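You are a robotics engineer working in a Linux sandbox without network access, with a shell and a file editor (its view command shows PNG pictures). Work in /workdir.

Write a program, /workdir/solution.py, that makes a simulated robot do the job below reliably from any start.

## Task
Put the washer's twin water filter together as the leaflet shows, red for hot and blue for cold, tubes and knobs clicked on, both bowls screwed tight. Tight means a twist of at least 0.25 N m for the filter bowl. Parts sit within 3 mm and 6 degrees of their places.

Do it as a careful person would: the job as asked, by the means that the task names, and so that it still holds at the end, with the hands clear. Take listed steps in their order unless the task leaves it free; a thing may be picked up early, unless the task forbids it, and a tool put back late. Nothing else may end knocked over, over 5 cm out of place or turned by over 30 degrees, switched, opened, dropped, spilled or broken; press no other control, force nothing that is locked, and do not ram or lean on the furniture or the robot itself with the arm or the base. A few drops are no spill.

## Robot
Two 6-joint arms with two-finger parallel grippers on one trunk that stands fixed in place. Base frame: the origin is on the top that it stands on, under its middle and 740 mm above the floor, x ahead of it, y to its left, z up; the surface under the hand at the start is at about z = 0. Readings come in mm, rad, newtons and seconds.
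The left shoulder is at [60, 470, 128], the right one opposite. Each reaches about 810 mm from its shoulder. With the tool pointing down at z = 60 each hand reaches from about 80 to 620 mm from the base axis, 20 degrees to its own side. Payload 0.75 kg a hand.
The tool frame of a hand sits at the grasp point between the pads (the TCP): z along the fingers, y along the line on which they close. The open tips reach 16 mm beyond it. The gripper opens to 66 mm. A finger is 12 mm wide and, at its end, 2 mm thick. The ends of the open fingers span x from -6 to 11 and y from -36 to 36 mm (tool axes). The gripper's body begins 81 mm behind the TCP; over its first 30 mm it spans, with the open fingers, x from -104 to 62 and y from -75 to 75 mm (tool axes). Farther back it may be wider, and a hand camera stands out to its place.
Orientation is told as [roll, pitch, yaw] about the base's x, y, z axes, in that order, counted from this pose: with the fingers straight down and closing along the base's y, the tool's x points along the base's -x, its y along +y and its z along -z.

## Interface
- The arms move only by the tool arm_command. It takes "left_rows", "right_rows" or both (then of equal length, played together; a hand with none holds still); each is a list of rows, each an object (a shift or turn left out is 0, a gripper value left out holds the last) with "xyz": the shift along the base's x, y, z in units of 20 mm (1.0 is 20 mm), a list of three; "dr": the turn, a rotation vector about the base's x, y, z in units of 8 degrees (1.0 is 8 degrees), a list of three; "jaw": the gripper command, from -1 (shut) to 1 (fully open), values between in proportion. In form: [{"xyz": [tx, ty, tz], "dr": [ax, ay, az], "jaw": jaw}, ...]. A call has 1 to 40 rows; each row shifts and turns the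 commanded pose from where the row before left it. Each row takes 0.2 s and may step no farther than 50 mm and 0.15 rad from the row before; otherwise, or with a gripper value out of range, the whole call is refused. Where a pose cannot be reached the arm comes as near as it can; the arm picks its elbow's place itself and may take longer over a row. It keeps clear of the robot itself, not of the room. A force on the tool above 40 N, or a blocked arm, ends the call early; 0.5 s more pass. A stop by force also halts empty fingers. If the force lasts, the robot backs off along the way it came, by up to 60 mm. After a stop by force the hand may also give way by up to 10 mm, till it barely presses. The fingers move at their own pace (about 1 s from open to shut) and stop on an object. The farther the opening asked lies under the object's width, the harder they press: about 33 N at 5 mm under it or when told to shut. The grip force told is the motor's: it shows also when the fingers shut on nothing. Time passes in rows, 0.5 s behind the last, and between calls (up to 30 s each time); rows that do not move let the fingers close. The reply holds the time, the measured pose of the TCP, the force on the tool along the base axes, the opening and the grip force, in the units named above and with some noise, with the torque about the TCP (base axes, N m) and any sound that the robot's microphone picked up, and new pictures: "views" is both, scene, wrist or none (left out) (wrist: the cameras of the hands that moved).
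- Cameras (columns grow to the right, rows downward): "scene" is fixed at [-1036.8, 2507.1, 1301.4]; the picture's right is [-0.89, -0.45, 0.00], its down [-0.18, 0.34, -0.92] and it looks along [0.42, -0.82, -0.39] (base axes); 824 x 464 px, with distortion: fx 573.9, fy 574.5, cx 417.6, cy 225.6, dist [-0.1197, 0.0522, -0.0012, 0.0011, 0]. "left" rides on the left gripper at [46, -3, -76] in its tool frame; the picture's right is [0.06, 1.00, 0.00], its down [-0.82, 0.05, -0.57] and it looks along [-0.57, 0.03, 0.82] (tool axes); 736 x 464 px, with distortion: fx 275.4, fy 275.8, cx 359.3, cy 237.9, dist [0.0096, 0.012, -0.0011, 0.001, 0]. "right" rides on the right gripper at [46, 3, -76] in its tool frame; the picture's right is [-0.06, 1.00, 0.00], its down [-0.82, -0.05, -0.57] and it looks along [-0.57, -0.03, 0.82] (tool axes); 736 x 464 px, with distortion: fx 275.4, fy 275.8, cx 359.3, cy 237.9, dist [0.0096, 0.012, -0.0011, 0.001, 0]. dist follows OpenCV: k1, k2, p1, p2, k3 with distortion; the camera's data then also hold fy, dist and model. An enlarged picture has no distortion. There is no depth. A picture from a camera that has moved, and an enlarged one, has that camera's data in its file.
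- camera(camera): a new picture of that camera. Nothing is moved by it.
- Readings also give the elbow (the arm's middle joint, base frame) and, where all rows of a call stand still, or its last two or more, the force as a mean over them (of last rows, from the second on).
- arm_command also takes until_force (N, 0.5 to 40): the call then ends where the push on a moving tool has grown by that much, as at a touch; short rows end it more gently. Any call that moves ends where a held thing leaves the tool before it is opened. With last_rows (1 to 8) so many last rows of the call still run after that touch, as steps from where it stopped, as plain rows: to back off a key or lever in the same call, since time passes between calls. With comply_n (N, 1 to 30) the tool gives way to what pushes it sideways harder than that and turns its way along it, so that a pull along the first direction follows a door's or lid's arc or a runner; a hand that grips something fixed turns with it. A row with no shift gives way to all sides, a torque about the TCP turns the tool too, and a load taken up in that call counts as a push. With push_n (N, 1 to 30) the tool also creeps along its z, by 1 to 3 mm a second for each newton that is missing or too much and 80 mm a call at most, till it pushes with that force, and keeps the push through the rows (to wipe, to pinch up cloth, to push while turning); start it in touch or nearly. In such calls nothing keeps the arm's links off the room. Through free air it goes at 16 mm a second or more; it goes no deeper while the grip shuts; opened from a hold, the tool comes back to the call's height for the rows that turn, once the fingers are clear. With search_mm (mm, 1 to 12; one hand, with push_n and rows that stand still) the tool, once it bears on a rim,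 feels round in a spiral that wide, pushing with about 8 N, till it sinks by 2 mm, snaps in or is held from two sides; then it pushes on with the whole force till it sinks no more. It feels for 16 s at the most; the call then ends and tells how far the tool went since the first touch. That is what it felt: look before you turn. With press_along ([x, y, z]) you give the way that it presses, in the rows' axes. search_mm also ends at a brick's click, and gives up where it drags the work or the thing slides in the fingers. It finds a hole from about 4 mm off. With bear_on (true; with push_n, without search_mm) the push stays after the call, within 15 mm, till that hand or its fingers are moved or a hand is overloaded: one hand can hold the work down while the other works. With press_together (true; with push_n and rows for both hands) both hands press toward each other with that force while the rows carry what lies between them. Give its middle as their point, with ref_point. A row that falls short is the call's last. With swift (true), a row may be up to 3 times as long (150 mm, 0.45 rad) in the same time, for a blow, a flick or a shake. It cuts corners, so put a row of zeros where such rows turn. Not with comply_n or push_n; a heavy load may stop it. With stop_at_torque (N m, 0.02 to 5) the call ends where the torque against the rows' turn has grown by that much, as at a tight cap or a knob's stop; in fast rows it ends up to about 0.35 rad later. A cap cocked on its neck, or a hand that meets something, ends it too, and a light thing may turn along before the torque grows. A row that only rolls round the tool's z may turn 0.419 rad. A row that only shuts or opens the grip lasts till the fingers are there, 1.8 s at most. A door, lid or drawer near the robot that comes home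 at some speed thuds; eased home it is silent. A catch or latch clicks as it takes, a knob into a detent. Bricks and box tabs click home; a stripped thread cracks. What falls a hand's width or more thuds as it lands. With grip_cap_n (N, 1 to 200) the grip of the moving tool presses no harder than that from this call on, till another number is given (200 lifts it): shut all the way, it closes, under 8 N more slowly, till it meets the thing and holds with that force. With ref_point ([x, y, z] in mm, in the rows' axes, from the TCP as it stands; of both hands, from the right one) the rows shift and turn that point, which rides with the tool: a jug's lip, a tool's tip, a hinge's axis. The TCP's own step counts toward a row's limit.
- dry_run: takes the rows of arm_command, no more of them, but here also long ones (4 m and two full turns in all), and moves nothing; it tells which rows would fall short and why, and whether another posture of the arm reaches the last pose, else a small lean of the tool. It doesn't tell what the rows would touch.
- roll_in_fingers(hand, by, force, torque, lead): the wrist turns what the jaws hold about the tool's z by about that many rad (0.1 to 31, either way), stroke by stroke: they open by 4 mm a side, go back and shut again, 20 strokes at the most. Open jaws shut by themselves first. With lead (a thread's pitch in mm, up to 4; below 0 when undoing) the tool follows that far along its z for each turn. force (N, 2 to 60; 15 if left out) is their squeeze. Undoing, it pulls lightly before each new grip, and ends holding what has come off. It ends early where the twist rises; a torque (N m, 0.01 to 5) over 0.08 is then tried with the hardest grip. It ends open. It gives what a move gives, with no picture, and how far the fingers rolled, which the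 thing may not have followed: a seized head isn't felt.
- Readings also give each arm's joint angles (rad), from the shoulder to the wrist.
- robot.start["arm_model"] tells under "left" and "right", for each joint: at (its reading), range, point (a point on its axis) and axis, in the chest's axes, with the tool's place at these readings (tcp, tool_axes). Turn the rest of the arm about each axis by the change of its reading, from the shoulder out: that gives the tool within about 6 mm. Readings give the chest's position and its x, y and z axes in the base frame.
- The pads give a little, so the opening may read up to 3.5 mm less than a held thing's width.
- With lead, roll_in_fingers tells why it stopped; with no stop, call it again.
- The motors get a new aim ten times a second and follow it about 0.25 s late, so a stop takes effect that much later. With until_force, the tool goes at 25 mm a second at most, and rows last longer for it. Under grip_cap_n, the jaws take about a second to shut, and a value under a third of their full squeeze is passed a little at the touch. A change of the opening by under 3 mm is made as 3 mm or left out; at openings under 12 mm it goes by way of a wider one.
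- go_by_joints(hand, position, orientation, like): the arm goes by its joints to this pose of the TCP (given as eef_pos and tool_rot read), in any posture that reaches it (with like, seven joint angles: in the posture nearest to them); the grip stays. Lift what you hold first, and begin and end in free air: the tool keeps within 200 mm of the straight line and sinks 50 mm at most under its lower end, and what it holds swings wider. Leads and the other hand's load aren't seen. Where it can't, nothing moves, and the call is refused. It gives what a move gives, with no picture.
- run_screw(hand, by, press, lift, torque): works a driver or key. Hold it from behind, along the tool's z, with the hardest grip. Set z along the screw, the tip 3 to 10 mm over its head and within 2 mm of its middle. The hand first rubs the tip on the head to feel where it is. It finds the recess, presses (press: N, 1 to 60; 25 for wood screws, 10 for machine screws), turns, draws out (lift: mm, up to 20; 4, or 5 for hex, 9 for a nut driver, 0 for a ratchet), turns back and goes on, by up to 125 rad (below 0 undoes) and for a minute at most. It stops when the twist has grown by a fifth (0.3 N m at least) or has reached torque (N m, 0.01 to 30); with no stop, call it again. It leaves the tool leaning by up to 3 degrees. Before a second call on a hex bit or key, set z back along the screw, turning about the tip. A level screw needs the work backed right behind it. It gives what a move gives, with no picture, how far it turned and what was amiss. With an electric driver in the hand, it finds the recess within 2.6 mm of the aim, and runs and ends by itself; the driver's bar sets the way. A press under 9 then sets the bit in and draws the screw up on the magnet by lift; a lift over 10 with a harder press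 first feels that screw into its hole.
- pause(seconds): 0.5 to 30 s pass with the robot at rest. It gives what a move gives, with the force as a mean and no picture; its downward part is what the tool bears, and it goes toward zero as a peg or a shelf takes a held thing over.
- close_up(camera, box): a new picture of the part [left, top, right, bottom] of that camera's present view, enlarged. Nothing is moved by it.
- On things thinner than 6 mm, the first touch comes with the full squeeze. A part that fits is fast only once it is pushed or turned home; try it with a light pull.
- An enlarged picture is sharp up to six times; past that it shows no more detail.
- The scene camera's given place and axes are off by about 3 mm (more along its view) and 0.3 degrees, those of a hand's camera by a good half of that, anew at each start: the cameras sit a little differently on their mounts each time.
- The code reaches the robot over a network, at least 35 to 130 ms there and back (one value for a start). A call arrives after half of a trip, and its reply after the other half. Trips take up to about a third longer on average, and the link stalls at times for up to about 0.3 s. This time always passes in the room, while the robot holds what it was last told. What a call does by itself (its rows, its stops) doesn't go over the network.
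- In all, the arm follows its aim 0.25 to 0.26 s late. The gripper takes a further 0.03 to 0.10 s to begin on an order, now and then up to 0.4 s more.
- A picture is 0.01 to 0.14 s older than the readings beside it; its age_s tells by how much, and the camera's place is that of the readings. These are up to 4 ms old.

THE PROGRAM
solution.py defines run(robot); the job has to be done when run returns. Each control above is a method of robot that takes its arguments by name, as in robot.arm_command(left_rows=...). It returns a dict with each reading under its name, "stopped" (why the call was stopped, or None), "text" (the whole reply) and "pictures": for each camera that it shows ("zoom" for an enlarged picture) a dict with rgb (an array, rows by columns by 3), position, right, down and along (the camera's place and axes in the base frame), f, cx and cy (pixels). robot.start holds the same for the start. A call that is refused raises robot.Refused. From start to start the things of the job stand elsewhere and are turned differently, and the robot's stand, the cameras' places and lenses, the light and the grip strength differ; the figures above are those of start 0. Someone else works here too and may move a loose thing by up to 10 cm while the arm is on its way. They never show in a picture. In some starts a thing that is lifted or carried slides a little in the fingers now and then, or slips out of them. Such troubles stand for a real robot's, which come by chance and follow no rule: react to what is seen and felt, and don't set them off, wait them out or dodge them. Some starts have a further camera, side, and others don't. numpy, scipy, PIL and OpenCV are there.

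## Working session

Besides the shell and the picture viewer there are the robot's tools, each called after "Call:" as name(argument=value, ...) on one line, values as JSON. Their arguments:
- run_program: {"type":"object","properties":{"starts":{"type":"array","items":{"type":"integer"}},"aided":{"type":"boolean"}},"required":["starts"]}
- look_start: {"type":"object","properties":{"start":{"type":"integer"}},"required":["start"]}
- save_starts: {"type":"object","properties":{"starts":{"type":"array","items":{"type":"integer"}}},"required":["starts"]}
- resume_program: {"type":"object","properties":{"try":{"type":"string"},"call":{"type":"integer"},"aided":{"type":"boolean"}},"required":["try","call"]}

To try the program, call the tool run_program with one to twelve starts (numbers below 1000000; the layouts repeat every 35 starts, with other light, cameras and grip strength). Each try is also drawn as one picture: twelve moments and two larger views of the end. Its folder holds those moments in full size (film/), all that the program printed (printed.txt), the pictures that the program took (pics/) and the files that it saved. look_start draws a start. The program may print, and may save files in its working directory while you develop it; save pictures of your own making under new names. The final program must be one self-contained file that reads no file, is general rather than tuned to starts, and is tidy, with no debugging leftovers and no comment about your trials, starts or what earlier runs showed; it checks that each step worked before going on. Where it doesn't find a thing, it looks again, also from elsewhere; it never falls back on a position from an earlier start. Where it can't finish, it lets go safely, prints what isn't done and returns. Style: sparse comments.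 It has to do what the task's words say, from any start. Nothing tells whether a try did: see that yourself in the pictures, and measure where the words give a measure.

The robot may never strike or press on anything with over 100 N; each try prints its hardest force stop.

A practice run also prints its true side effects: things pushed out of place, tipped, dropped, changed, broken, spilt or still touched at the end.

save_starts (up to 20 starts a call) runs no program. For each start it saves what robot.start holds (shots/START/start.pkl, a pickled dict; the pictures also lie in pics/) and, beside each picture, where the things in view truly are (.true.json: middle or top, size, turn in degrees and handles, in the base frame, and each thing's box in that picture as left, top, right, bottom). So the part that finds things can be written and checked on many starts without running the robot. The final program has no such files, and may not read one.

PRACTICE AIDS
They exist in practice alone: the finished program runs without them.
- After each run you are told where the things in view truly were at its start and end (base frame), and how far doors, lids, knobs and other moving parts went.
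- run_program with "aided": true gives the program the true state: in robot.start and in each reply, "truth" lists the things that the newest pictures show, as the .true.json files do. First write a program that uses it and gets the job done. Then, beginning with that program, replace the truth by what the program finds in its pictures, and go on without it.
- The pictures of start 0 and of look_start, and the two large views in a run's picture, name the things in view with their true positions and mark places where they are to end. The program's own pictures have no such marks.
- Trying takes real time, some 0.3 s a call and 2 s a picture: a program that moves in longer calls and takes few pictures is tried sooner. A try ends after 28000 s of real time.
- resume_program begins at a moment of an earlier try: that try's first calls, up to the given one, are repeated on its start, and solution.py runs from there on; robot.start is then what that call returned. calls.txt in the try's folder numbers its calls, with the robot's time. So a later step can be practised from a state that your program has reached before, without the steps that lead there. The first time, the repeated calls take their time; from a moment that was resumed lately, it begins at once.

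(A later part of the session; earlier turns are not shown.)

```bash
cd /workdir; cat src/a_head.py src/b_vision.py
```

```text
"""Assembles the twin water filter: seals, tubes, cartridges, bowls, knobs.

The arms' own readings are off by degrees, so everything is measured with the hand cameras:
the manifold serves as a calibration target, and each part is fitted with a model of its outline.
"""
import itertools
from collections import namedtuple

import cv2
import numpy as np
from scipy.spatial.transform import Rotation

X, Y, Z = np.eye(3)
DOWN = np.diag([-1.0, 1.0, -1.0])
DEG = np.pi / 180


def norm(v):
    return float(np.linalg.norm(v))


def unit(v):
    v = np.asarray(v, float)
    return v / (np.linalg.norm(v, axis=-1, keepdims=True) + 1e-12)


def rot(v):
    return cv2.Rodrigues(np.asarray(v, float))[0]


def rotvec(R):
    w = np.array([R[2, 1] - R[1, 2], R[0, 2] - R[2, 0], R[1, 0] - R[0, 1]]) / 2
    if np.trace(R) < -0.9:
        return cv2.Rodrigues(R)[0].ravel()
    return unit(w) * np.arctan2(norm(w), (np.trace(R) - 1) / 2)


def angle(a, b):
    return float(np.arccos(np.clip(unit(a) @ unit(b), -1, 1)))


def turn_onto(a, b):
    w = np.cross(a, b)
    if norm(w) < 1e-9:
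        w = np.cross(a, X if abs(a[0]) < 0.9 else Y)
    return rot(unit(w) * angle(a, b))


def flat(v):
    return np.array([v[0], v[1], 0.0])


def frame(R=np.eye(3), p=(0, 0, 0)):
    T = np.eye(4)
    T[:3, :3], T[:3, 3] = R, p
    return T


def inv(T):
    return frame(T[:3, :3].T, -T[:3, :3].T @ T[:3, 3])


def apply(T, P):
    return np.asarray(P, float) @ T[:3, :3].T + T[:3, 3]


def shifted(T, d):
    return frame(T[:3, :3], T[:3, 3] + d)


def nudge(d):
    return frame(rot(d[3:]), d[:3])


def offset(T):
    return np.r_[T[:3, 3], rotvec(T[:3, :3])]


def squared(R):
    u, _, vt = np.linalg.svd(R)
    return u @ vt


def spread(*sigmas):
    """Information matrix from three shifts in mm and three turns in degrees."""
    return np.diag(1 / (np.array(sigmas, float) * [1, 1, 1, DEG, DEG, DEG]) ** 2)



def grid(*axes):
    return np.stack(np.meshgrid(*axes), -1).reshape(-1, len(axes))


def about(T, information):
    """Information on small moves of the frame T, as information on moves of the frame that T is given in."""
    R, p = T[:3, :3], T[:3, 3]
    A = np.block([[R.T, R.T @ np.cross(np.eye(3), p).T], [np.zeros((3, 3)), R.T]])
    return A.T @ information @ A

# Colour features, on pictures scaled so that the table is (1, 1, 1). Each peaks on its own material.
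RED, BLUE, BRASS = np.array([1.0, -1, 0]), np.array([-1.0, 0, 1]), np.array([1.0, 0, -1])
BLACK, PLATE = np.array([-0.33, -0.33, -0.33]), np.array([-1.0, -0.3, 0.7])

# A solid is a cylinder: foot, axis, radius, length.
Solid = namedtuple("Solid", "foot axis radius length")
# Outline points with their tangents, the way to the side where the feature is lower, and the feature.
Outline = namedtuple("Outline", "points tangents outward features")


def moved(T, s):
    return Solid(apply(T, s.foot), T[:3, :3] @ s.axis, s.radius, s.length)


def blocked(eye, points, solids, beyond=1.0):
    """Which sight lines from the eye, up to `beyond` times the way to the points, pass through a solid."""
    hit = np.zeros(len(points), bool)
    d = points - eye
    for s in solids:
        e = eye - s.foot
        ez, dz = e @ s.axis, d @ s.axis + 1e-9
        er, dr = e - ez * s.axis, d - dz[:, None] * s.axis
        a, b = (dr * dr).sum(1) + 1e-9, dr @ er
        disc = b * b - a * (er @ er - s.radius ** 2)
        root = np.sqrt(np.maximum(disc, 0))
        ends = np.sort([-ez / dz, (s.length - ez) / dz], axis=0)
        near = np.maximum(np.maximum((-b - root) / a, ends[0]), 0)
        far = np.minimum(np.minimum((-b + root) / a, ends[1]), beyond)
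        hit |= (disc > 0) & (near < far)
    return hit


def join(parts):
    return Outline(*(np.concatenate(column) for column in zip(*parts)))


def subset(outline, keep):
    return Outline(*(column[keep] for column in outline))


def segment(a, b, outward, feature, step=4.0):
    a, b = np.array(a, float), np.array(b, float)
    n = max(2, int(norm(b - a) / step))
    ones = np.ones((n, 1))
    return Outline(a + (np.arange(n)[:, None] + 0.5) / n * (b - a), ones * unit(b - a), ones * outward, ones * feature)


def lathe(profile, eye, step=3.0):
    """Visible edges of a body of revolution about z.

    The profile runs anticlockwise through (radius, height, feature of the face that follows).
    """
    parts, faces = [], []
    for (r0, z0, feature), (r1, z1, _) in zip(profile, profile[1:]):
        faces.append((unit([z1 - z0, r0 - r1]), unit([r1 - r0, z1 - z0]), feature))
    heading, away = np.arctan2(eye[1], eye[0]), np.hypot(eye[0], eye[1]) + 1e-9
    for i, (r, z, _) in enumerate(profile[:-1]):
        normal, along, feature = faces[i]
        if feature is not None and abs(normal[0]) > 1e-6:
            c = (r - (eye[2] - z) * normal[1] / normal[0]) / away
            for a in (heading + np.arccos(c), heading - np.arccos(c)) if abs(c) < 1 else ():
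                e = np.array([np.cos(a), np.sin(a), 0])
                r1, z1 = profile[i + 1][:2]
                if np.hypot(r1 - r, z1 - z) > step:
                    parts.append(segment(r * e + z * Z, r1 * e + z1 * Z, normal[0] * e + normal[1] * Z, feature, step))
        if i == 0:
            continue
        a = np.linspace(0, 2 * np.pi, max(12, int(2 * np.pi * r / step)), endpoint=False)
        e = np.c_[np.cos(a), np.sin(a), 0 * a]
        points, tangents = r * e + z * Z, np.c_[-e[:, 1], e[:, 0], 0 * a]
        pair = faces[i - 1], faces[i]
        front = [((n[0] * e + n[1] * Z) * (eye - points)).sum(1) > 0 for n, _, _ in pair]
        convex = pair[0][1] @ pair[1][0] > 0
        for k, sign in ((0, 1), (1, -1)):
            _, way, own = pair[k]
            other = pair[1 - k][2]
            if own is None:
                continue
            keep = front[k] & ~front[1 - k] & convex
            if other is None:
                keep = keep | (front[0] & front[1])
            outward = sign * (way[0] * e + way[1] * Z)
            parts.append(subset(Outline(points, tangents, outward, np.tile(own, (len(a), 1))), keep))
    return join(parts)


def carried(T, outline):
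    R = T[:3, :3]
    return Outline(apply(T, outline.points), outline.tangents @ R.T, outline.outward @ R.T, outline.features)


# The manifold's frame lies under the middle of its plate, x towards COLD, y away from the labels.
HEAD, VALVE = 58.0, 128.0
SHOULDER, NECK_TOP, SPIGOT_TOP, STEM_TOP = 41.0, 61.0, 56.5, 59.0
SIDES = {"red": -1, "blue": 1}
LABEL = (32.5, 147.5, -56.4, -35.4)


def brass_solids():
    solids = []
    for s in (-1, 1):
        solids += [Solid(np.array([s * HEAD, 0, 10]), Z, 31, 29.5), Solid(np.array([s * HEAD, 0, 39]), Z, 23.6, 22),
                   Solid(np.array([s * VALVE, 0, 10]), Z, 15.9, 25), Solid(np.array([s * VALVE, 0, 35]), Z, 10, 11),
                   Solid(np.array([s * HEAD, 0, 25.2]), s * X, 11.3, 100),
                   Solid(np.array([s * HEAD, 0, 25.2]), Y, 11.3, 58)]
    return solids


BRASS_SOLIDS = brass_solids()


def manifold_outline(eye):
    plate, brass = [], []
    for n, half, across in ((X, 160, 60), (-X, 160, 60), (Y, 60, 160), (-Y, 60, 160)):
        middle = n * (half - 0.6) + Z * (0.6 if eye @ n > half else 9.4)
        side = np.cross(Z, n) * (across - 3)
        plate.append(segment(middle - side, middle + side, unit(n + (-Z if eye @ n > half else Z)), PLATE, 5))
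    u0, u1, v0, v1 = LABEL
    for s, feature in ((-1, RED), (1, BLUE)):
        a, b, c, d = (np.array([s * u, v, 10.2]) for u, v in ((u0, v0), (u1, v0), (u1, v1), (u0, v1)))
        plate += [segment(a, b, -Y, feature, 3), segment(b, c, s * X, feature, 2),
                  segment(c, d, Y, feature, 3), segment(d, a, -s * X, feature, 2)]
    for s in BRASS_SOLIDS:
        T = frame(turn_onto(Z, s.axis), s.foot)
        profile = [(0, 0, BRASS), (s.radius, 0, BRASS), (s.radius, s.length, BRASS), (0, s.length, None)]
        brass.append(carried(T, lathe(profile, apply(inv(T), eye))))
    plate, brass = join(plate), join(brass)
    slim = [Solid(s.foot + 0.5 * s.axis, s.axis, s.radius - 0.5, s.length - 1) for s in BRASS_SOLIDS]
    wide = [s._replace(radius=s.radius + 1) for s in BRASS_SOLIDS]
    return join([subset(plate, ~blocked(eye, plate.points, wide)),
                 subset(brass, ~blocked(eye, brass.points, slim, 3))])


def finger(points, side, opening):
    return (np.array(points, float) + [0, opening / 2, 0]) * [1, side, 1]


FINGER_SHADOW = [(9.3, -0.5, 16.8), (-1.4, -0.3, 16.8), (-36, 9.4, -78), (-36, 300, -78), (25.9, 300, -43),
                 (25.9, 17, -43)]
FINGER_EDGES = [((9.93, 1.2, 12.87), (18.24, 20.97, -30.34), X + Z), ((7.4, -0.1, 16.63), (1.5, -0.15, 16.63), -Y),
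                ((-3.08, 0.36, 12.09), (-26.3, 6.87, -51.44), -Y)]


def finger_outline(opening):
    return join([segment(*finger((a, b), side, opening), outward * [1, side, 1], BLACK, 1.5)
                 for a, b, outward in FINGER_EDGES for side in (-1, 1)])


Fit = namedtuple("Fit", "pose support seen information")


class Shot:
    """A hand camera's picture. Poses of models are given in the camera's frame."""

    def __init__(self, picture, tone, mount, opening):
        self.image = cv2.GaussianBlur(picture["rgb"].astype(np.float32), (0, 0), 0.8) / np.float32(tone)
        self.focal = np.array([picture["f"], picture.get("fy", picture["f"])], float)
        self.centre = np.array([picture["cx"], picture["cy"]], float)
        self.dist = np.array(picture.get("dist", np.zeros(5)), float)
        self.free = np.ones(self.image.shape[:2], np.uint8)
        for side in (-1, 1):
            corners = self.pinhole(apply(inv(mount), finger(FINGER_SHADOW, side, opening)))
            cv2.fillPoly(self.free, [np.round(corners).astype(np.int32)], 0)
        self.free = cv2.erode(self.free, np.ones((7, 7), np.uint8), borderValue=0)

    def pinhole(self, P):
        return P[:, :2] / np.maximum(P[:, 2:], 1) * self.focal + self.centre

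    def project(self, P):
        P = np.reshape(P, (-1, 3))
        x, y = np.clip(P[:, :2] / np.maximum(P[:, 2:], 1e-3), -3, 3).T
        k1, k2, p1, p2, k3 = self.dist
        r = x * x + y * y
        gain = 1 + r * (k1 + r * (k2 + r * k3))
        u = x * gain + 2 * p1 * x * y + p2 * (r + 2 * x * x)
        v = y * gain + p1 * (r + 2 * y * y) + 2 * p2 * x * y
        return np.c_[u, v] * self.focal + self.centre

    def rays(self, pixels):
        K = np.array([[self.focal[0], 0, self.centre[0]], [0, self.focal[1], self.centre[1]], [0, 0, 1]])
        xy = cv2.undistortPoints(np.array(pixels, float).reshape(-1, 1, 2), K, self.dist).reshape(-1, 2)
        return unit(np.c_[xy, np.ones(len(xy))])

    @staticmethod
    def sample(image, pixels, mode=cv2.INTER_LINEAR):
        grid = np.float32(pixels if pixels.ndim == 3 else pixels[:, None])
        values = cv2.remap(image, grid, None, mode, borderValue=0)
        return values if pixels.ndim == 3 else values[:, 0]

    def shows(self, P):
        return (self.sample(self.free, self.project(P), cv2.INTER_NEAREST) > 0) & (np.reshape(P, (-1, 3))[:, 2] > 15)

    def edges(self, outline_of, pose, reach, solids=(), least=0.02):
        """The model's outline points in view, their normals in the picture, and where an edge was found on each."""
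        eye = inv(pose)[:3, 3]
        outline = outline_of(eye)
        P = apply(pose, outline.points)
        if len(P):
            keep = self.shows(P) & ~blocked(np.zeros(3), P, solids)
            outline, P = subset(outline, keep), P[keep]
        if len(P) < 5:
            return None
        at = self.project(P)
        tangent = unit(self.project(P + 0.1 * outline.tangents @ pose[:3, :3].T) - at)
        normal = np.c_[tangent[:, 1], -tangent[:, 0]]
        normal *= np.sign(((self.project(P + 0.1 * outline.outward @ pose[:3, :3].T) - at) * normal).sum(1))[:, None]
        steps = np.arange(-reach - 1.5, reach + 1.6, 0.5)
        lines = at[:, None] + normal[:, None] * steps[:, None]
        colours = sum(self.sample(self.image, lines + k * tangent[:, None]) for k in (-1.2, 0, 1.2)) / 3
        values = (colours * outline.features[:, None]).sum(2)
        fall = (values[:, :-4] - values[:, 4:]) / 2
        fall *= self.sample(self.free, lines[:, 2:-2], cv2.INTER_NEAREST)
        before, here, after, steps = fall[:, :-2], fall[:, 1:-1], fall[:, 2:], steps[3:-3]
        merit = np.where((here >= before) & (here > after), here, 0) * np.exp(-0.7 * (steps / reach) ** 2)
        rows, best = np.arange(len(P)), merit.argmax(1)
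        a, b, c = before[rows, best], here[rows, best], after[rows, best]
        gap = steps[best] + 0.25 * np.clip((a - c) / (a - 2 * b + c - 1e-9), -1, 1)
        strength = np.where(merit[rows, best] > 0, np.clip(b / least - 1, 0, 1), 0)
        return outline.points, normal, at + normal * gap[:, None], strength

    def align(self, outline_of, pose, prior, reaches, solids=(), least=0.02, start=None):
        """Moves a model from `start` onto the picture's edges; `prior` ties it to `pose` in its own axes."""
        expected, pose = pose, pose if start is None else start
        for reach in reaches:
            found = self.edges(outline_of, pose, reach, solids, least)
            if found is None:
                return Fit(expected, 0.0, 0, np.zeros((6, 6)))
            points, normal, target, strength = found
            for scale in (0.6 * reach, 0.4 * reach, 0.3 * reach):
                P = apply(pose, points)
                miss = ((self.project(P) - target) * normal).sum(1)
                pull = np.c_[normal, -(normal * P[:, :2]).sum(1) / P[:, 2]] * self.focal[0] / P[:, 2:] @ pose[:3, :3]
                J = np.c_[pull, np.cross(points, pull)]
                weight = strength / (1 + (miss / scale) ** 2) ** 2 / (1 + 0.1 * reach ** 2)
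                information = J.T @ (J * weight[:, None])
                away = offset(inv(expected) @ pose)
                pose = pose @ nudge(-np.linalg.solve(information + prior, J.T @ (weight * miss) + prior @ away))
        return Fit(pose, float(np.mean(strength * (np.abs(miss) < 1.2))), len(points), information)


    def lock(self, outline_of, pose, prior, solids=(), least=0.02, tries=2500):
        """Like align, but first tries many poses drawn from the prior and goes on from the best."""
        outline = outline_of(inv(pose)[:3, 3])
        outline = subset(outline, ~blocked(np.zeros(3), apply(pose, outline.points), solids))
        outline = subset(outline, slice(None, None, len(outline.points) // 90 + 1))
        moves = np.random.default_rng(0).standard_normal((tries, 6)) @ np.linalg.inv(np.linalg.cholesky(prior))
        turns = pose[:3, :3] @ Rotation.from_rotvec(moves[:, 3:]).as_matrix()
        sides = np.r_[outline.points - 1.5 * outline.outward, outline.points + 2 * outline.outward]
        pixels = self.project(sides @ turns.transpose(0, 2, 1) + apply(pose, moves[:, :3])[:, None])
        pixels = pixels.reshape(tries, -1, 2)
        inner, outer = np.split(self.sample(self.image, pixels), 2, axis=1)
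        free = np.minimum(*np.split(self.sample(self.free, pixels, cv2.INTER_NEAREST), 2, axis=1))
        scores = (np.clip(((inner - outer) * outline.features).sum(2) / (8 * least), -0.3, 1) * free).sum(1)
        starts = [pose] + [pose @ nudge(moves[k]) for k in np.argsort(-scores)[:4]]
        fits = [self.align(outline_of, pose, prior, (5, 3, 2, 2), solids, least, start) for start in starts]
        return max(fits, key=lambda fit: fit.support * np.sqrt(fit.seen))
```

```bash
cd /workdir; cat src/c_parts.py src/c_search.py src/d_arm.py
```

```text
# Each part stands on its own origin, z up as it sits in the filter. It is pinched from above at the height `grip`
# with the force `squeeze`, and fitted with the hand leaning `lean` degrees at most. It meets what it goes over at
# the height `entry` and ends at `seat`.
Kind = namedtuple("Kind", "name radius length grip squeeze lean entry seat")
SEAL = Kind("seal", 28.8, 9.0, 10.5, 20, 15, 61.0, 40.5)
TUBE = Kind("tube", 8.0, 84.0, 50.0, 200, 15, 56.5, 40.0)
CARTRIDGE = Kind("cartridge", 19.0, 68.0, 56.0, 15, 30, 124.0, 40.0)
BOWL = Kind("bowl", 28.5, 91.0, 72.0, 200, 15, 124.0, 50.0)
KNOB = Kind("knob", 18.0, 21.0, 15.0, 200, 15, 59.0, 46.0)
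BLOCK = Kind("block", 35.0, 22.0, *[None] * 5)
PAINTS = {"red": RED, "blue": BLUE}


def profile_of(kind, colour):
    own = PAINTS.get(colour, BLACK)
    if kind is SEAL:
        ring = [(24.4, 1), (25.4, 0), (27.8, 0), (28.8, 1), (28.8, 8), (27.8, 9), (25.4, 9), (24.4, 8)]
        return [(r, z, own) for r, z in ring + ring[:2]]
    if kind is CARTRIDGE:
        return [(0, 0, own), (19, 0, own), (19, 5, None), (19, 63, own), (19, 68, own), (0, 68, None)]
    if kind is BOWL:
        return [(24, 0, own), (28.3, 0, own), (28.3, 12, own), (26.7, 12, BLUE), (26.7, 86, BLUE), (22, 91, BLUE),
                (0, 91, None)]
    return [(0, 7.5, own), (17.6, 7.5, own), (17.6, 19, own), (15.6, 21, own), (0, 21, None)]


DOT=[23,7.0,1.5,7.9]
def dot_outline(eye):
    """The rims of the tube's black dots; its shiny wall shows no reliable edge."""
    row, column, a = grid(np.arange(8), np.arange(8), np.arange(6) * np.pi / 3).T
    around = (column + row / 2) * np.pi / 4
    normal = np.c_[np.cos(around), np.sin(around), 0 * a]
    side, middle = np.cross(Z, normal), DOT[3] * normal + np.outer(DOT[0] + DOT[1] * row, Z)
    outward = np.cos(a)[:, None] * side + np.outer(np.sin(a), Z)
    outline = Outline(middle + DOT[2] * outward, np.cross(normal, outward), outward, np.tile(BLACK, (len(a), 1)))
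    return subset(outline, (unit(eye - middle) * normal).sum(1) > 0.45 * np.sin(angle(eye - 46 * Z, Z)))


class Thing:
    def __init__(self, kind, colour, pose):
        self.kind, self.colour, self.pose = kind, colour, pose

    def __str__(self):
        return f"{self.colour or ''} {self.kind.name}".strip()

    @property
    def centre(self):
        return apply(self.pose, Z * self.kind.length / 2)

    @property
    def axis(self):
        return self.pose[:3, 2]

    @property
    def solid(self):
        return Solid(self.pose[:3, 3], self.axis, self.kind.radius, self.kind.length)

    def outline(self, eye):
        return dot_outline(eye) if self.kind is TUBE else lathe(profile_of(self.kind, self.colour), eye, 2.0)

    def move(self, pose):
        """Takes on a pose, but for its turn about the part's own axis."""
        self.pose = frame(turn_onto(self.axis, pose[:3, 2]) @ self.pose[:3, :3], pose[:3, 3])

    def leeway(self, point, *sigmas):
        """A prior on the pose, from shifts along and turns about the outer axes through a point."""
        cover = np.linalg.inv(about(inv(self.pose) @ frame(p=point), spread(*sigmas)))
        cover[5, 5] += (20 * DEG if self.kind is TUBE else 0) ** 2
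        return np.linalg.inv(cover)

    def skin(self):
        a, z = np.meshgrid(np.arange(12) * np.pi / 6, np.linspace(0, self.kind.length, 4))
        return np.c_[self.kind.radius * np.cos(a).ravel(), self.kind.radius * np.sin(a).ravel(), z.ravel()]

def ramp(value, low, high):
    return np.clip((value - low) / (high - low), 0, 1)


def materials(shot):
    """How much each pixel looks like each material, from 0 to 1."""
    r, g, b = cv2.split(cv2.GaussianBlur(shot.image, (0, 0), 0.6) + 0.04)
    light, cool = (r + g + b) / 3, b / r
    red, blue = ramp(r / g, 1.8, 2.3) * ramp(b / g, 0.7, 0.9), ramp(cool, 1.8, 2.3)
    maps = {"red": red, "blue": blue,
            "brass": ramp(b / g, 0.8, 0.65) * ramp(r / g, 2.0, 1.7),
            "grey": ramp(cool, 1.1, 1.2) * (1 - blue),
            "table": ramp(np.abs(np.log(cool)), 0.16, 0.1) * ramp(light, 0.3, 0.42)}
    return {name: np.float32(value * shot.free) for name, value in maps.items()}


def search_manifold(shot, camera):
    """The manifold's rough place in the base frame, from a top view of the picture."""
    cell, corner, half = 5.0, np.array([-250.0, -600.0]), 38
    xy = np.stack(np.meshgrid(np.arange(190), np.arange(240)), -1) * cell + corner
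    points = apply(inv(camera), np.c_[xy.reshape(-1, 2), np.full(xy.size // 2, 10.0)])
    seen = materials(shot)
    layers = cv2.GaussianBlur(cv2.merge([seen["red"], seen["blue"], seen["grey"] + seen["brass"] - seen["table"]]),
                              (0, 0), 1.5)
    top = shot.sample(layers, shot.project(points).reshape(xy.shape))
    top *= (points[:, 2] > 20).reshape(xy.shape[:2] + (1,))
    dx, dy = np.meshgrid(*[np.arange(-half, half + 1) * cell] * 2)
    best = (-np.inf, None)
    for yaw in np.arange(0, 360, 4) * DEG:
        u, v = dx * np.cos(yaw) + dy * np.sin(yaw), dy * np.cos(yaw) - dx * np.sin(yaw)
        label = (abs(u) > LABEL[0]) & (abs(u) < LABEL[1]) & (v > LABEL[2]) & (v < LABEL[3])
        plate, rim = (abs(u) < 160) & (abs(v) < 60), (abs(u) < 175) & (abs(v) < 75)
        template = np.dstack([6 * (label & (u < 0)), 6 * (label & (u > 0)), (plate & ~label) - 0.7 * (rim & ~plate)])
        _, score, _, at = cv2.minMaxLoc(cv2.matchTemplate(top, np.float32(template), cv2.TM_CCORR))
        if score > best[0]:
            best = score, frame(rot(Z * yaw), np.r_[corner + (np.array(at) + half) * cell, 0])
    return best



class Arm:
    """Six joints: waist, shoulder, elbow, forearm roll, wrist pitch and hand roll."""

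    LOW = np.array([-2.6, -1.65, 0.55, -2.3, 0.35, -2.9])
    HIGH = np.array([2.6, 1.13, 2.9, 2.3, 2.08, 2.9])

    def __init__(self, model, chest):
        point = np.array(model["point"]) + chest
        self.shoulder = point[1]
        self.upper, self.fore = norm(point[3] - point[1]), norm(point[5] - point[3])
        self.hand = norm(np.array(model["tcp"]) + chest - point[5])
        side = np.sign(model["axis"][0][2])
        self.signs = np.array([side, 1, 1, side, 1, side])
        ahead, _, up = (point[3] - point[1]) @ rot(Z * side * model["at"][0])
        self.crook = np.arctan2(ahead, up) - model["at"][1]

    def links(self, q):
        """The elbow, the wrist and the tool's frame."""
        waist = rot(Z * q[0])
        forearm = waist @ rot(Y * (q[1] + q[2]))
        elbow = self.shoulder + waist @ [np.sin(q[1] + self.crook), 0, np.cos(q[1] + self.crook)] * self.upper
        wrist = elbow + forearm[:, 2] * self.fore
        R = forearm @ rot(Z * q[3]) @ rot(Y * q[4]) @ rot(Z * q[5])
        return elbow, wrist, frame(R, wrist + R[:, 2] * self.hand)

    def pose(self, q):
        return self.links(q)[2]

    def solve(self, T, slack=0.0):
        """The joint angles for a tool pose, or None where it lies out of comfortable reach."""
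        d = T[:3, 3] - T[:3, 2] * self.hand - self.shoulder
        a, b, c = self.upper, self.fore, norm(d)
        if not 120 < c < a + b:
            return None
        waist = np.arctan2(d[1], d[0])
        lean = angle(d, Z) - np.arccos((a * a + c * c - b * b) / (2 * a * c))
        bend = np.arccos((c * c - a * a - b * b) / (2 * a * b))
        R = (rot(Z * waist) @ rot(Y * (lean + bend))).T @ T[:3, :3]
        q = np.array([waist, lean - self.crook, bend + self.crook, np.arctan2(R[1, 2], R[0, 2]),
                      np.arccos(np.clip(R[2, 2], -1, 1)), np.arctan2(R[2, 1], -R[2, 0])])
        return q if np.all(q > self.LOW - slack) and np.all(q < self.HIGH + slack) else None


class Calibration:
    """Kalman filter over the manifold's place and each arm's joint errors: a lasting part and a passing one."""

    LASTING = np.array([0.03, 0.02, 0.025, 0.04, 0.045, 0.04])
    PASSING = np.array([0.0025, 0.002, 0.003, 0.004, 0.004, 0.005])

    def __init__(self):
        self.state = np.zeros(27)
        self.cover = np.diag(np.r_[self.LASTING, self.PASSING, self.LASTING, self.PASSING, 0, 0, 0] ** 2)

    def errors(self, index, state=None):
        state = self.state if state is None else state
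        return state[12 * index:12 * index + 12].reshape(2, 6).sum(0)

    def manifold(self, state=None):
        x, y, yaw = (self.state if state is None else state)[24:]
        return frame(rot(Z * yaw), (x, y, 0))

    def place_manifold(self, pose):
        self.state[24:] = pose[0, 3], pose[1, 3], np.arctan2(pose[1, 0], pose[0, 0])
        self.cover[24:], self.cover[:, 24:] = 0, 0
        self.cover[24:, 24:] = np.diag([50.0, 50.0, 0.3]) ** 2

    def travelled(self, index, way):
        kept, part = np.exp(-norm(way) / 0.3), slice(12 * index + 6, 12 * index + 12)
        self.state[part] *= kept
        self.cover[part] *= kept
        self.cover[:, part] *= kept
        self.cover[part, part] += np.diag(self.PASSING ** 2 * (1 - kept ** 2))
        self.cover[24:, 24:] += np.diag([0.1, 0.1, 0.0005]) ** 2

    def observe(self, index, camera_at, fit):
        """Takes in a fit of the manifold; False, with nothing changed, where it is too far from the forecast."""
        def miss(state):
            return offset(inv(fit.pose) @ inv(camera_at(self.errors(index, state))) @ self.manifold(state))

        noise = np.linalg.inv(fit.information + spread(30, 30, 30, 10, 10, 10))
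        noise += np.linalg.inv(spread(0.1, 0.1, 0.2, 0.1, 0.1, 0.1))
        state = self.state
        for _ in range(3):
            here = miss(state)
            H = np.transpose([(miss(state + 1e-5 * e) - here) / 1e-5 for e in np.eye(27)])
            surprise = H @ (state - self.state) - here
            weight = np.linalg.inv(H @ self.cover @ H.T + noise)
            gain = self.cover @ H.T @ weight
            state = self.state + gain @ surprise
        self.chi = surprise @ weight @ surprise
        if self.chi > 60:
            return False
        self.state, self.cover = state, self.cover - gain @ H @ self.cover
        self.cover = (self.cover + self.cover.T) / 2
        return True
```

```bash
cd /workdir; cat src/e_hand.py src/f_space.py
```

```text
class Trouble(Exception):
    """A step did not work out; the job looks again and tries anew."""


def between(A, B, t):
    return frame(rot(rotvec(B[:3, :3] @ A[:3, :3].T) * t) @ A[:3, :3], A[:3, 3] + t * (B[:3, 3] - A[:3, 3]))


def steps(A, B, shift, turn):
    return max(norm(B[:3, 3] - A[:3, 3]) / shift, norm(rotvec(B[:3, :3] @ A[:3, :3].T)) / turn)


def pose_of(picture):
    return frame(squared(np.c_[picture["right"], picture["down"], picture["along"]]), picture["position"])


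class Hand:
    """One arm with its gripper and camera. Poses and joint angles are the calibrated ones."""

    # Friction keeps each joint about this far behind its command, whichever way it goes.
    SLACK = np.array([0.002, 0.013, 0.007, 0.004, 0.004, 0.002])

    def __init__(self, robot, name, index, calibration):
        self.robot, self.name, self.index, self.calibration = robot, name, index, calibration
        self.arm = Arm(robot.start["arm_model"][name], np.array(robot.start["chest position"]))
        self.angles, self.tone, self.load = None, None, None
        self.way, self.lead = np.zeros(6), np.zeros(6)
        self.take(robot.start)
        picture = robot.start["pictures"][name]
        self.mount = inv(self.pose) @ pose_of(picture)

    def take(self, reply):
        angles = np.array(reply[self.name + "_joint angles"])[[0, 1, 3, 4, 5, 6]] * self.arm.signs
        if self.angles is not None:
            self.calibration.travelled(self.index, angles - self.angles)
        self.angles, self.opening = angles, reply[self.name + "_grip_width"]
        self.force = np.array(reply[self.name + "_force"])
        return reply

    @property
    def q(self):
        return self.angles + self.calibration.errors(self.index)

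    @property
    def pose(self):
        return self.arm.pose(self.q)

    @property
    def camera(self):
        return self.pose @ self.mount

    def command(self, rows, **options):
        for first in range(0, len(rows), 40):
            reply = self.take(self.robot.arm_command(**{self.name + "_rows": rows[first:first + 40]}, **options))
            if reply["stopped"]:
                break
        return reply

    def follow(self, path, **options):
        """Runs through joint angles, a row for each, leading every joint by its slack."""
        start, errors = self.q, self.calibration.errors(self.index)
        reached, rows, command = start, [], start - errors + self.lead
        aim = self.arm.pose(command)
        for q in path:
            goes = ((q - reached) * self.way > 0) | (np.abs(q - reached) > 0.0012)
            self.way, reached = np.where(goes, np.sign(q - reached), self.way), np.where(goes, q, reached)
            command = np.where(goes, reached - errors + self.SLACK * self.way, command)
            last, aim = aim, self.arm.pose(command)
            count = int(steps(last, aim, 49, 0.147)) + 1
            rows += [{"xyz": list((aim[:3, 3] - last[:3, 3]) / 20 / count),
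                      "dr": list(rotvec(aim[:3, :3] @ last[:3, :3].T) / (8 * DEG) / count)}] * count
        reply = self.command(rows, **options)
        trust = 0.5 * np.exp(-norm(reached - start) / 0.2)
        self.lead = trust * (command - self.angles) + (1 - trust) * self.SLACK * self.way
        if reply["stopped"]:
            self.way, self.lead = np.zeros(6), np.zeros(6)
        return reply

    def trim(self, point, shift):
        """Shifts a point of the tool sideways with the wrist alone, which moves more finely than the arm."""
        q = self.q
        effects = [(apply(self.arm.pose(q + 1e-4 * e), point) - apply(self.pose, point))[:2] for e in np.eye(6)[3:5]]
        return self.follow([q + np.r_[0, 0, 0, np.linalg.solve(np.transpose(effects), 1e-4 * shift[:2]), 0]])

    def line(self, goal, speed):
        """Joint angles along a straight line, `speed` mm apart."""
        start = self.pose
        count = int(steps(start, goal, speed, 0.12)) + 1
        path = [self.arm.solve(between(start, goal, (k + 1) / count), 0.13) for k in range(count)]
        if any(q is None for q in path):
            raise Trouble("out of reach")
        return path

    def slide(self, goal, speed=20, **options):
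        return self.follow(self.line(goal, speed), **options)

    def sweep(self, corners, speed):
        """Joint angles along straight lines in joint space."""
        path = []
        for a, b in zip(corners, corners[1:]):
            poses = [self.arm.pose(a + (b - a) * t) for t in np.linspace(0, 1, 7)]
            count = int(6 * max(steps(A, B, speed, 0.135) for A, B in zip(poses, poses[1:]))) + 1
            path += [a + (b - a) * (k + 1) / count for k in range(count)]
        return path

    def jaws(self, opening, **options):
        return self.command([{"jaw": float(np.clip(opening / 33 - 1, -1, 1))}], **options)

    def shoot(self):
        picture = self.command([{"xyz": [0, 0, 0]}], views="wrist")["pictures"][self.name]
        colours = picture["rgb"][:170:4, ::4].reshape(-1, 3) + 1.0
        if self.tone is None:
            self.tone = np.median(colours, 0)
        ratios = np.log(colours / self.tone)
        level = ratios.mean(1)[np.ptp(ratios, axis=1) < 0.08]
        gain = np.exp(np.clip(np.percentile(level, 60), -0.4, 0.4)) if len(level) > 500 else 1.0
        return Shot(picture, self.tone * gain, self.mount, self.opening)

    def measure_mount(self):
        """Finds the camera's true place on the gripper from the outline of the open fingers."""
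        shot = self.shoot()
        shot.free[:] = 1
        fit = shot.align(lambda eye: finger_outline(self.opening), inv(self.mount), spread(2, 2, 2, 0.2, 0.2, 0.2),
                         (20, 12, 6, 3, 2), least=0.03)
        if fit.support > 0.6:
            self.mount = inv(fit.pose)
        return fit.support > 0.6

    def sight_manifold(self, shot, solids=()):
        """Calibrates on the manifold where it is expected; False if it is not seen there."""
        fit = shot.align(manifold_outline, inv(self.camera) @ self.calibration.manifold(), spread(20, 20, 20, 4, 4, 4),
                         (12, 9, 6, 4, 3, 2, 2), solids, least=0.012)
        self.fit = fit
        return fit.support > 0.5 and fit.seen > 60 and self.calibration.observe(
            self.index, lambda errors: self.arm.pose(self.angles + errors) @ self.mount, fit)

    def sight_load(self, shot):
        """Measures how the held part sits in the fingers."""
        load, to_camera = self.load, inv(self.mount)
        prior = load.leeway(PINCH, 2.5, 1.5, 3, 2, 3, 2)
        fit = shot.lock(load.outline, to_camera @ load.pose, prior)
        self.lfit = fit
        if fit.support > 0.6:
            load.move(self.mount @ fit.pose)
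        return fit.support > 0.6


Box = namedtuple("Box", "pose half")
TRUNK = [Solid(np.zeros(3), Z, 50, 85), Solid(70 * Z, unit([-0.3, 0, 1]), 28, 480),
         Solid(np.array([-130.0, 0, 520]), Z, 70, 200)]
LEAN = 30 * DEG
PINCH = np.array([1.5, 0, 10])


def backed(T, distance):
    return shifted(T, -distance * T[:3, 2])


def rod(a, b, radius):
    return Solid(a, unit(b - a), radius, norm(b - a))


def arm_base(arm):
    foot = flat(arm.shoulder)
    return [Solid(foot, Z, 112, 22), Solid(foot, Z, 72, 170), Box(frame(p=foot - 130 * X), np.array([70, 55, 80]))]


def arm_links(arm, q):
    elbow, wrist, T = arm.links(q)
    return [rod(arm.shoulder, elbow, 50), rod(elbow, wrist, 50), rod(apply(T, 17 * Z), apply(T, -230 * Z), 115)]


def gripper_cloud(opening):
    """Points on the gripper in the tool's frame, each with the radius of a ball around it."""
    back, along, out, side = grid([0, 6, 13, 21, 30, 40, 52, 65, 80], [0, 0.5, 1], [0, 1], [-1, 1]).T
    fingers = np.c_[(10 + 0.18 * back) * along - (3 + 0.36 * back) * (1 - along),
                    side * (opening / 2 + out * (2.5 + 0.42 * back)), 16.6 - back, 0.04 * back]
    face = grid(np.linspace(-100, 58, 11), np.linspace(-71, 71, 10), [-87], [7])
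    camera = grid([46, 64], [-18, 0, 18], [-80], [10])
    housing = grid(np.linspace(-80, 40, 4), [-52, 0, 52], [-112, -145], [28])
    return np.vstack([fingers, face, camera, housing])


def distances(points, obstacle):
    if isinstance(obstacle, Box):
        beyond = np.abs(apply(inv(obstacle.pose), points)) - obstacle.half
    else:
        e = points - obstacle.foot
        z = e @ obstacle.axis
        beyond = np.c_[np.sqrt(np.maximum((e * e).sum(1) - z * z, 0)) - obstacle.radius,
                       np.maximum(-z, z - obstacle.length)]
    return np.sqrt((np.maximum(beyond, 0) ** 2).sum(1)) + np.minimum(beyond.max(1), 0)


class Space:
    """Clearances of one arm, and of what it holds, among obstacles."""

    def __init__(self, arm, obstacles, opening, load=None):
        self.arm, self.obstacles, self.cloud = arm, obstacles, gripper_cloud(opening)
        if load is not None:
            self.cloud = np.vstack([self.cloud, np.c_[load, np.zeros(len(load))]])

    def gap(self, q, low=False):
        """The least clearance. In `low` moves the table counts only where it would be touched."""
        elbow, wrist, T = self.arm.links(q)
        links = np.linspace(wrist, elbow, 8)
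        points = np.vstack([apply(T, self.cloud[:, :3]), links])
        radii = np.r_[self.cloud[:, 3], np.full(len(links), 45)]
        least = (points[:, 2] - radii).min()
        if low:
            least = 60 if (points[:, 2] - 2.5 * np.minimum(radii, 7) - np.maximum(radii - 7, 0)).min() > 0 else -1
        outer = np.array([distances(np.vstack([apply(T, -60 * Z), links]), o).min() for o in self.obstacles])
        for k in np.argsort(outer):
            if outer[k] - 170 < min(least, 60):
                least = min(least, (distances(points, self.obstacles[k]) - radii).min())
        return least

    def along(self, poses):
        """The least clearance over low tool poses; -inf if one is out of reach."""
        qs = [self.arm.solve(T) for T in poses]
        if any(q is None for q in qs) or np.ptp(qs, axis=0).max() > 1.5:
            return -np.inf
        return min(self.gap(q, True) for q in qs)

    def ways_up(self, q):
        T = self.arm.pose(q)
        lifts = [self.arm.solve(shifted(T, Z * height), 0.05) for height in (40, 100, 170)]
        raised = q.copy()
        raised[1:5] = -0.2, 1.55, q[3], np.clip(q[1] + q[2] + q[4] - 1.35, 0.9, 1.9)
        return [q] + [lift for lift in lifts if lift is not None and np.abs(lift - q).max() < 1] + [raised]

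    def leg(self, a, b):
        """Samples of a straight leg in joint space: joint angles, clearances, and their spacing in mm."""
        length = norm((b - a) * [520, 480, 380, 220, 220, 110])
        qs = np.linspace(a, b, int(length / 25) + 2)
        return qs, np.array([self.gap(q) for q in qs]), length / (len(qs) - 1)

    def route(self, start, goal, speed):
        """Joint angles for each row of a roomy way, going slowly where it is tight; None if there is none."""
        nodes = self.ways_up(start) + self.ways_up(goal)[::-1]
        best = [(0.0, [])] + [(np.inf, None)] * (len(nodes) - 1)
        for i, k in itertools.combinations(range(len(nodes)), 2):
            if best[i][0] + 100 * norm(nodes[k] - nodes[i]) < min(best[k][0], best[-1][0]):
                qs, gaps, step = self.leg(nodes[i], nodes[k])
                cost = best[i][0] + 30 + step * np.sum(1 + (np.maximum(40 - gaps[1:], 0) / 12) ** 4)
                if cost < best[k][0] and gaps[1:].min() > min(2, gaps[0]):
                    best[k] = cost, best[i][1] + [(qs, gaps)]
            if i == 0 and k == len(nodes) - 1 and best[k][1] and best[k][1][0][1].min() > 40:
                break
        if best[-1][1] is None:
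            return None
        path = []
        for qs, gaps in best[-1][1]:
            poses = [self.arm.pose(q) for q in qs]
            paces = np.clip(np.minimum(gaps[1:], gaps[:-1]), 12, speed)
            rows = np.cumsum([0] + [steps(A, B, pace, pace / 330) for A, B, pace in zip(poses, poses[1:], paces)])
            at = np.interp(np.linspace(0, rows[-1], int(rows[-1]) + 2)[1:], rows, np.linspace(0, 1, len(qs)))
            path += [qs[0] + t * (qs[-1] - qs[0]) for t in at]
        return path
```

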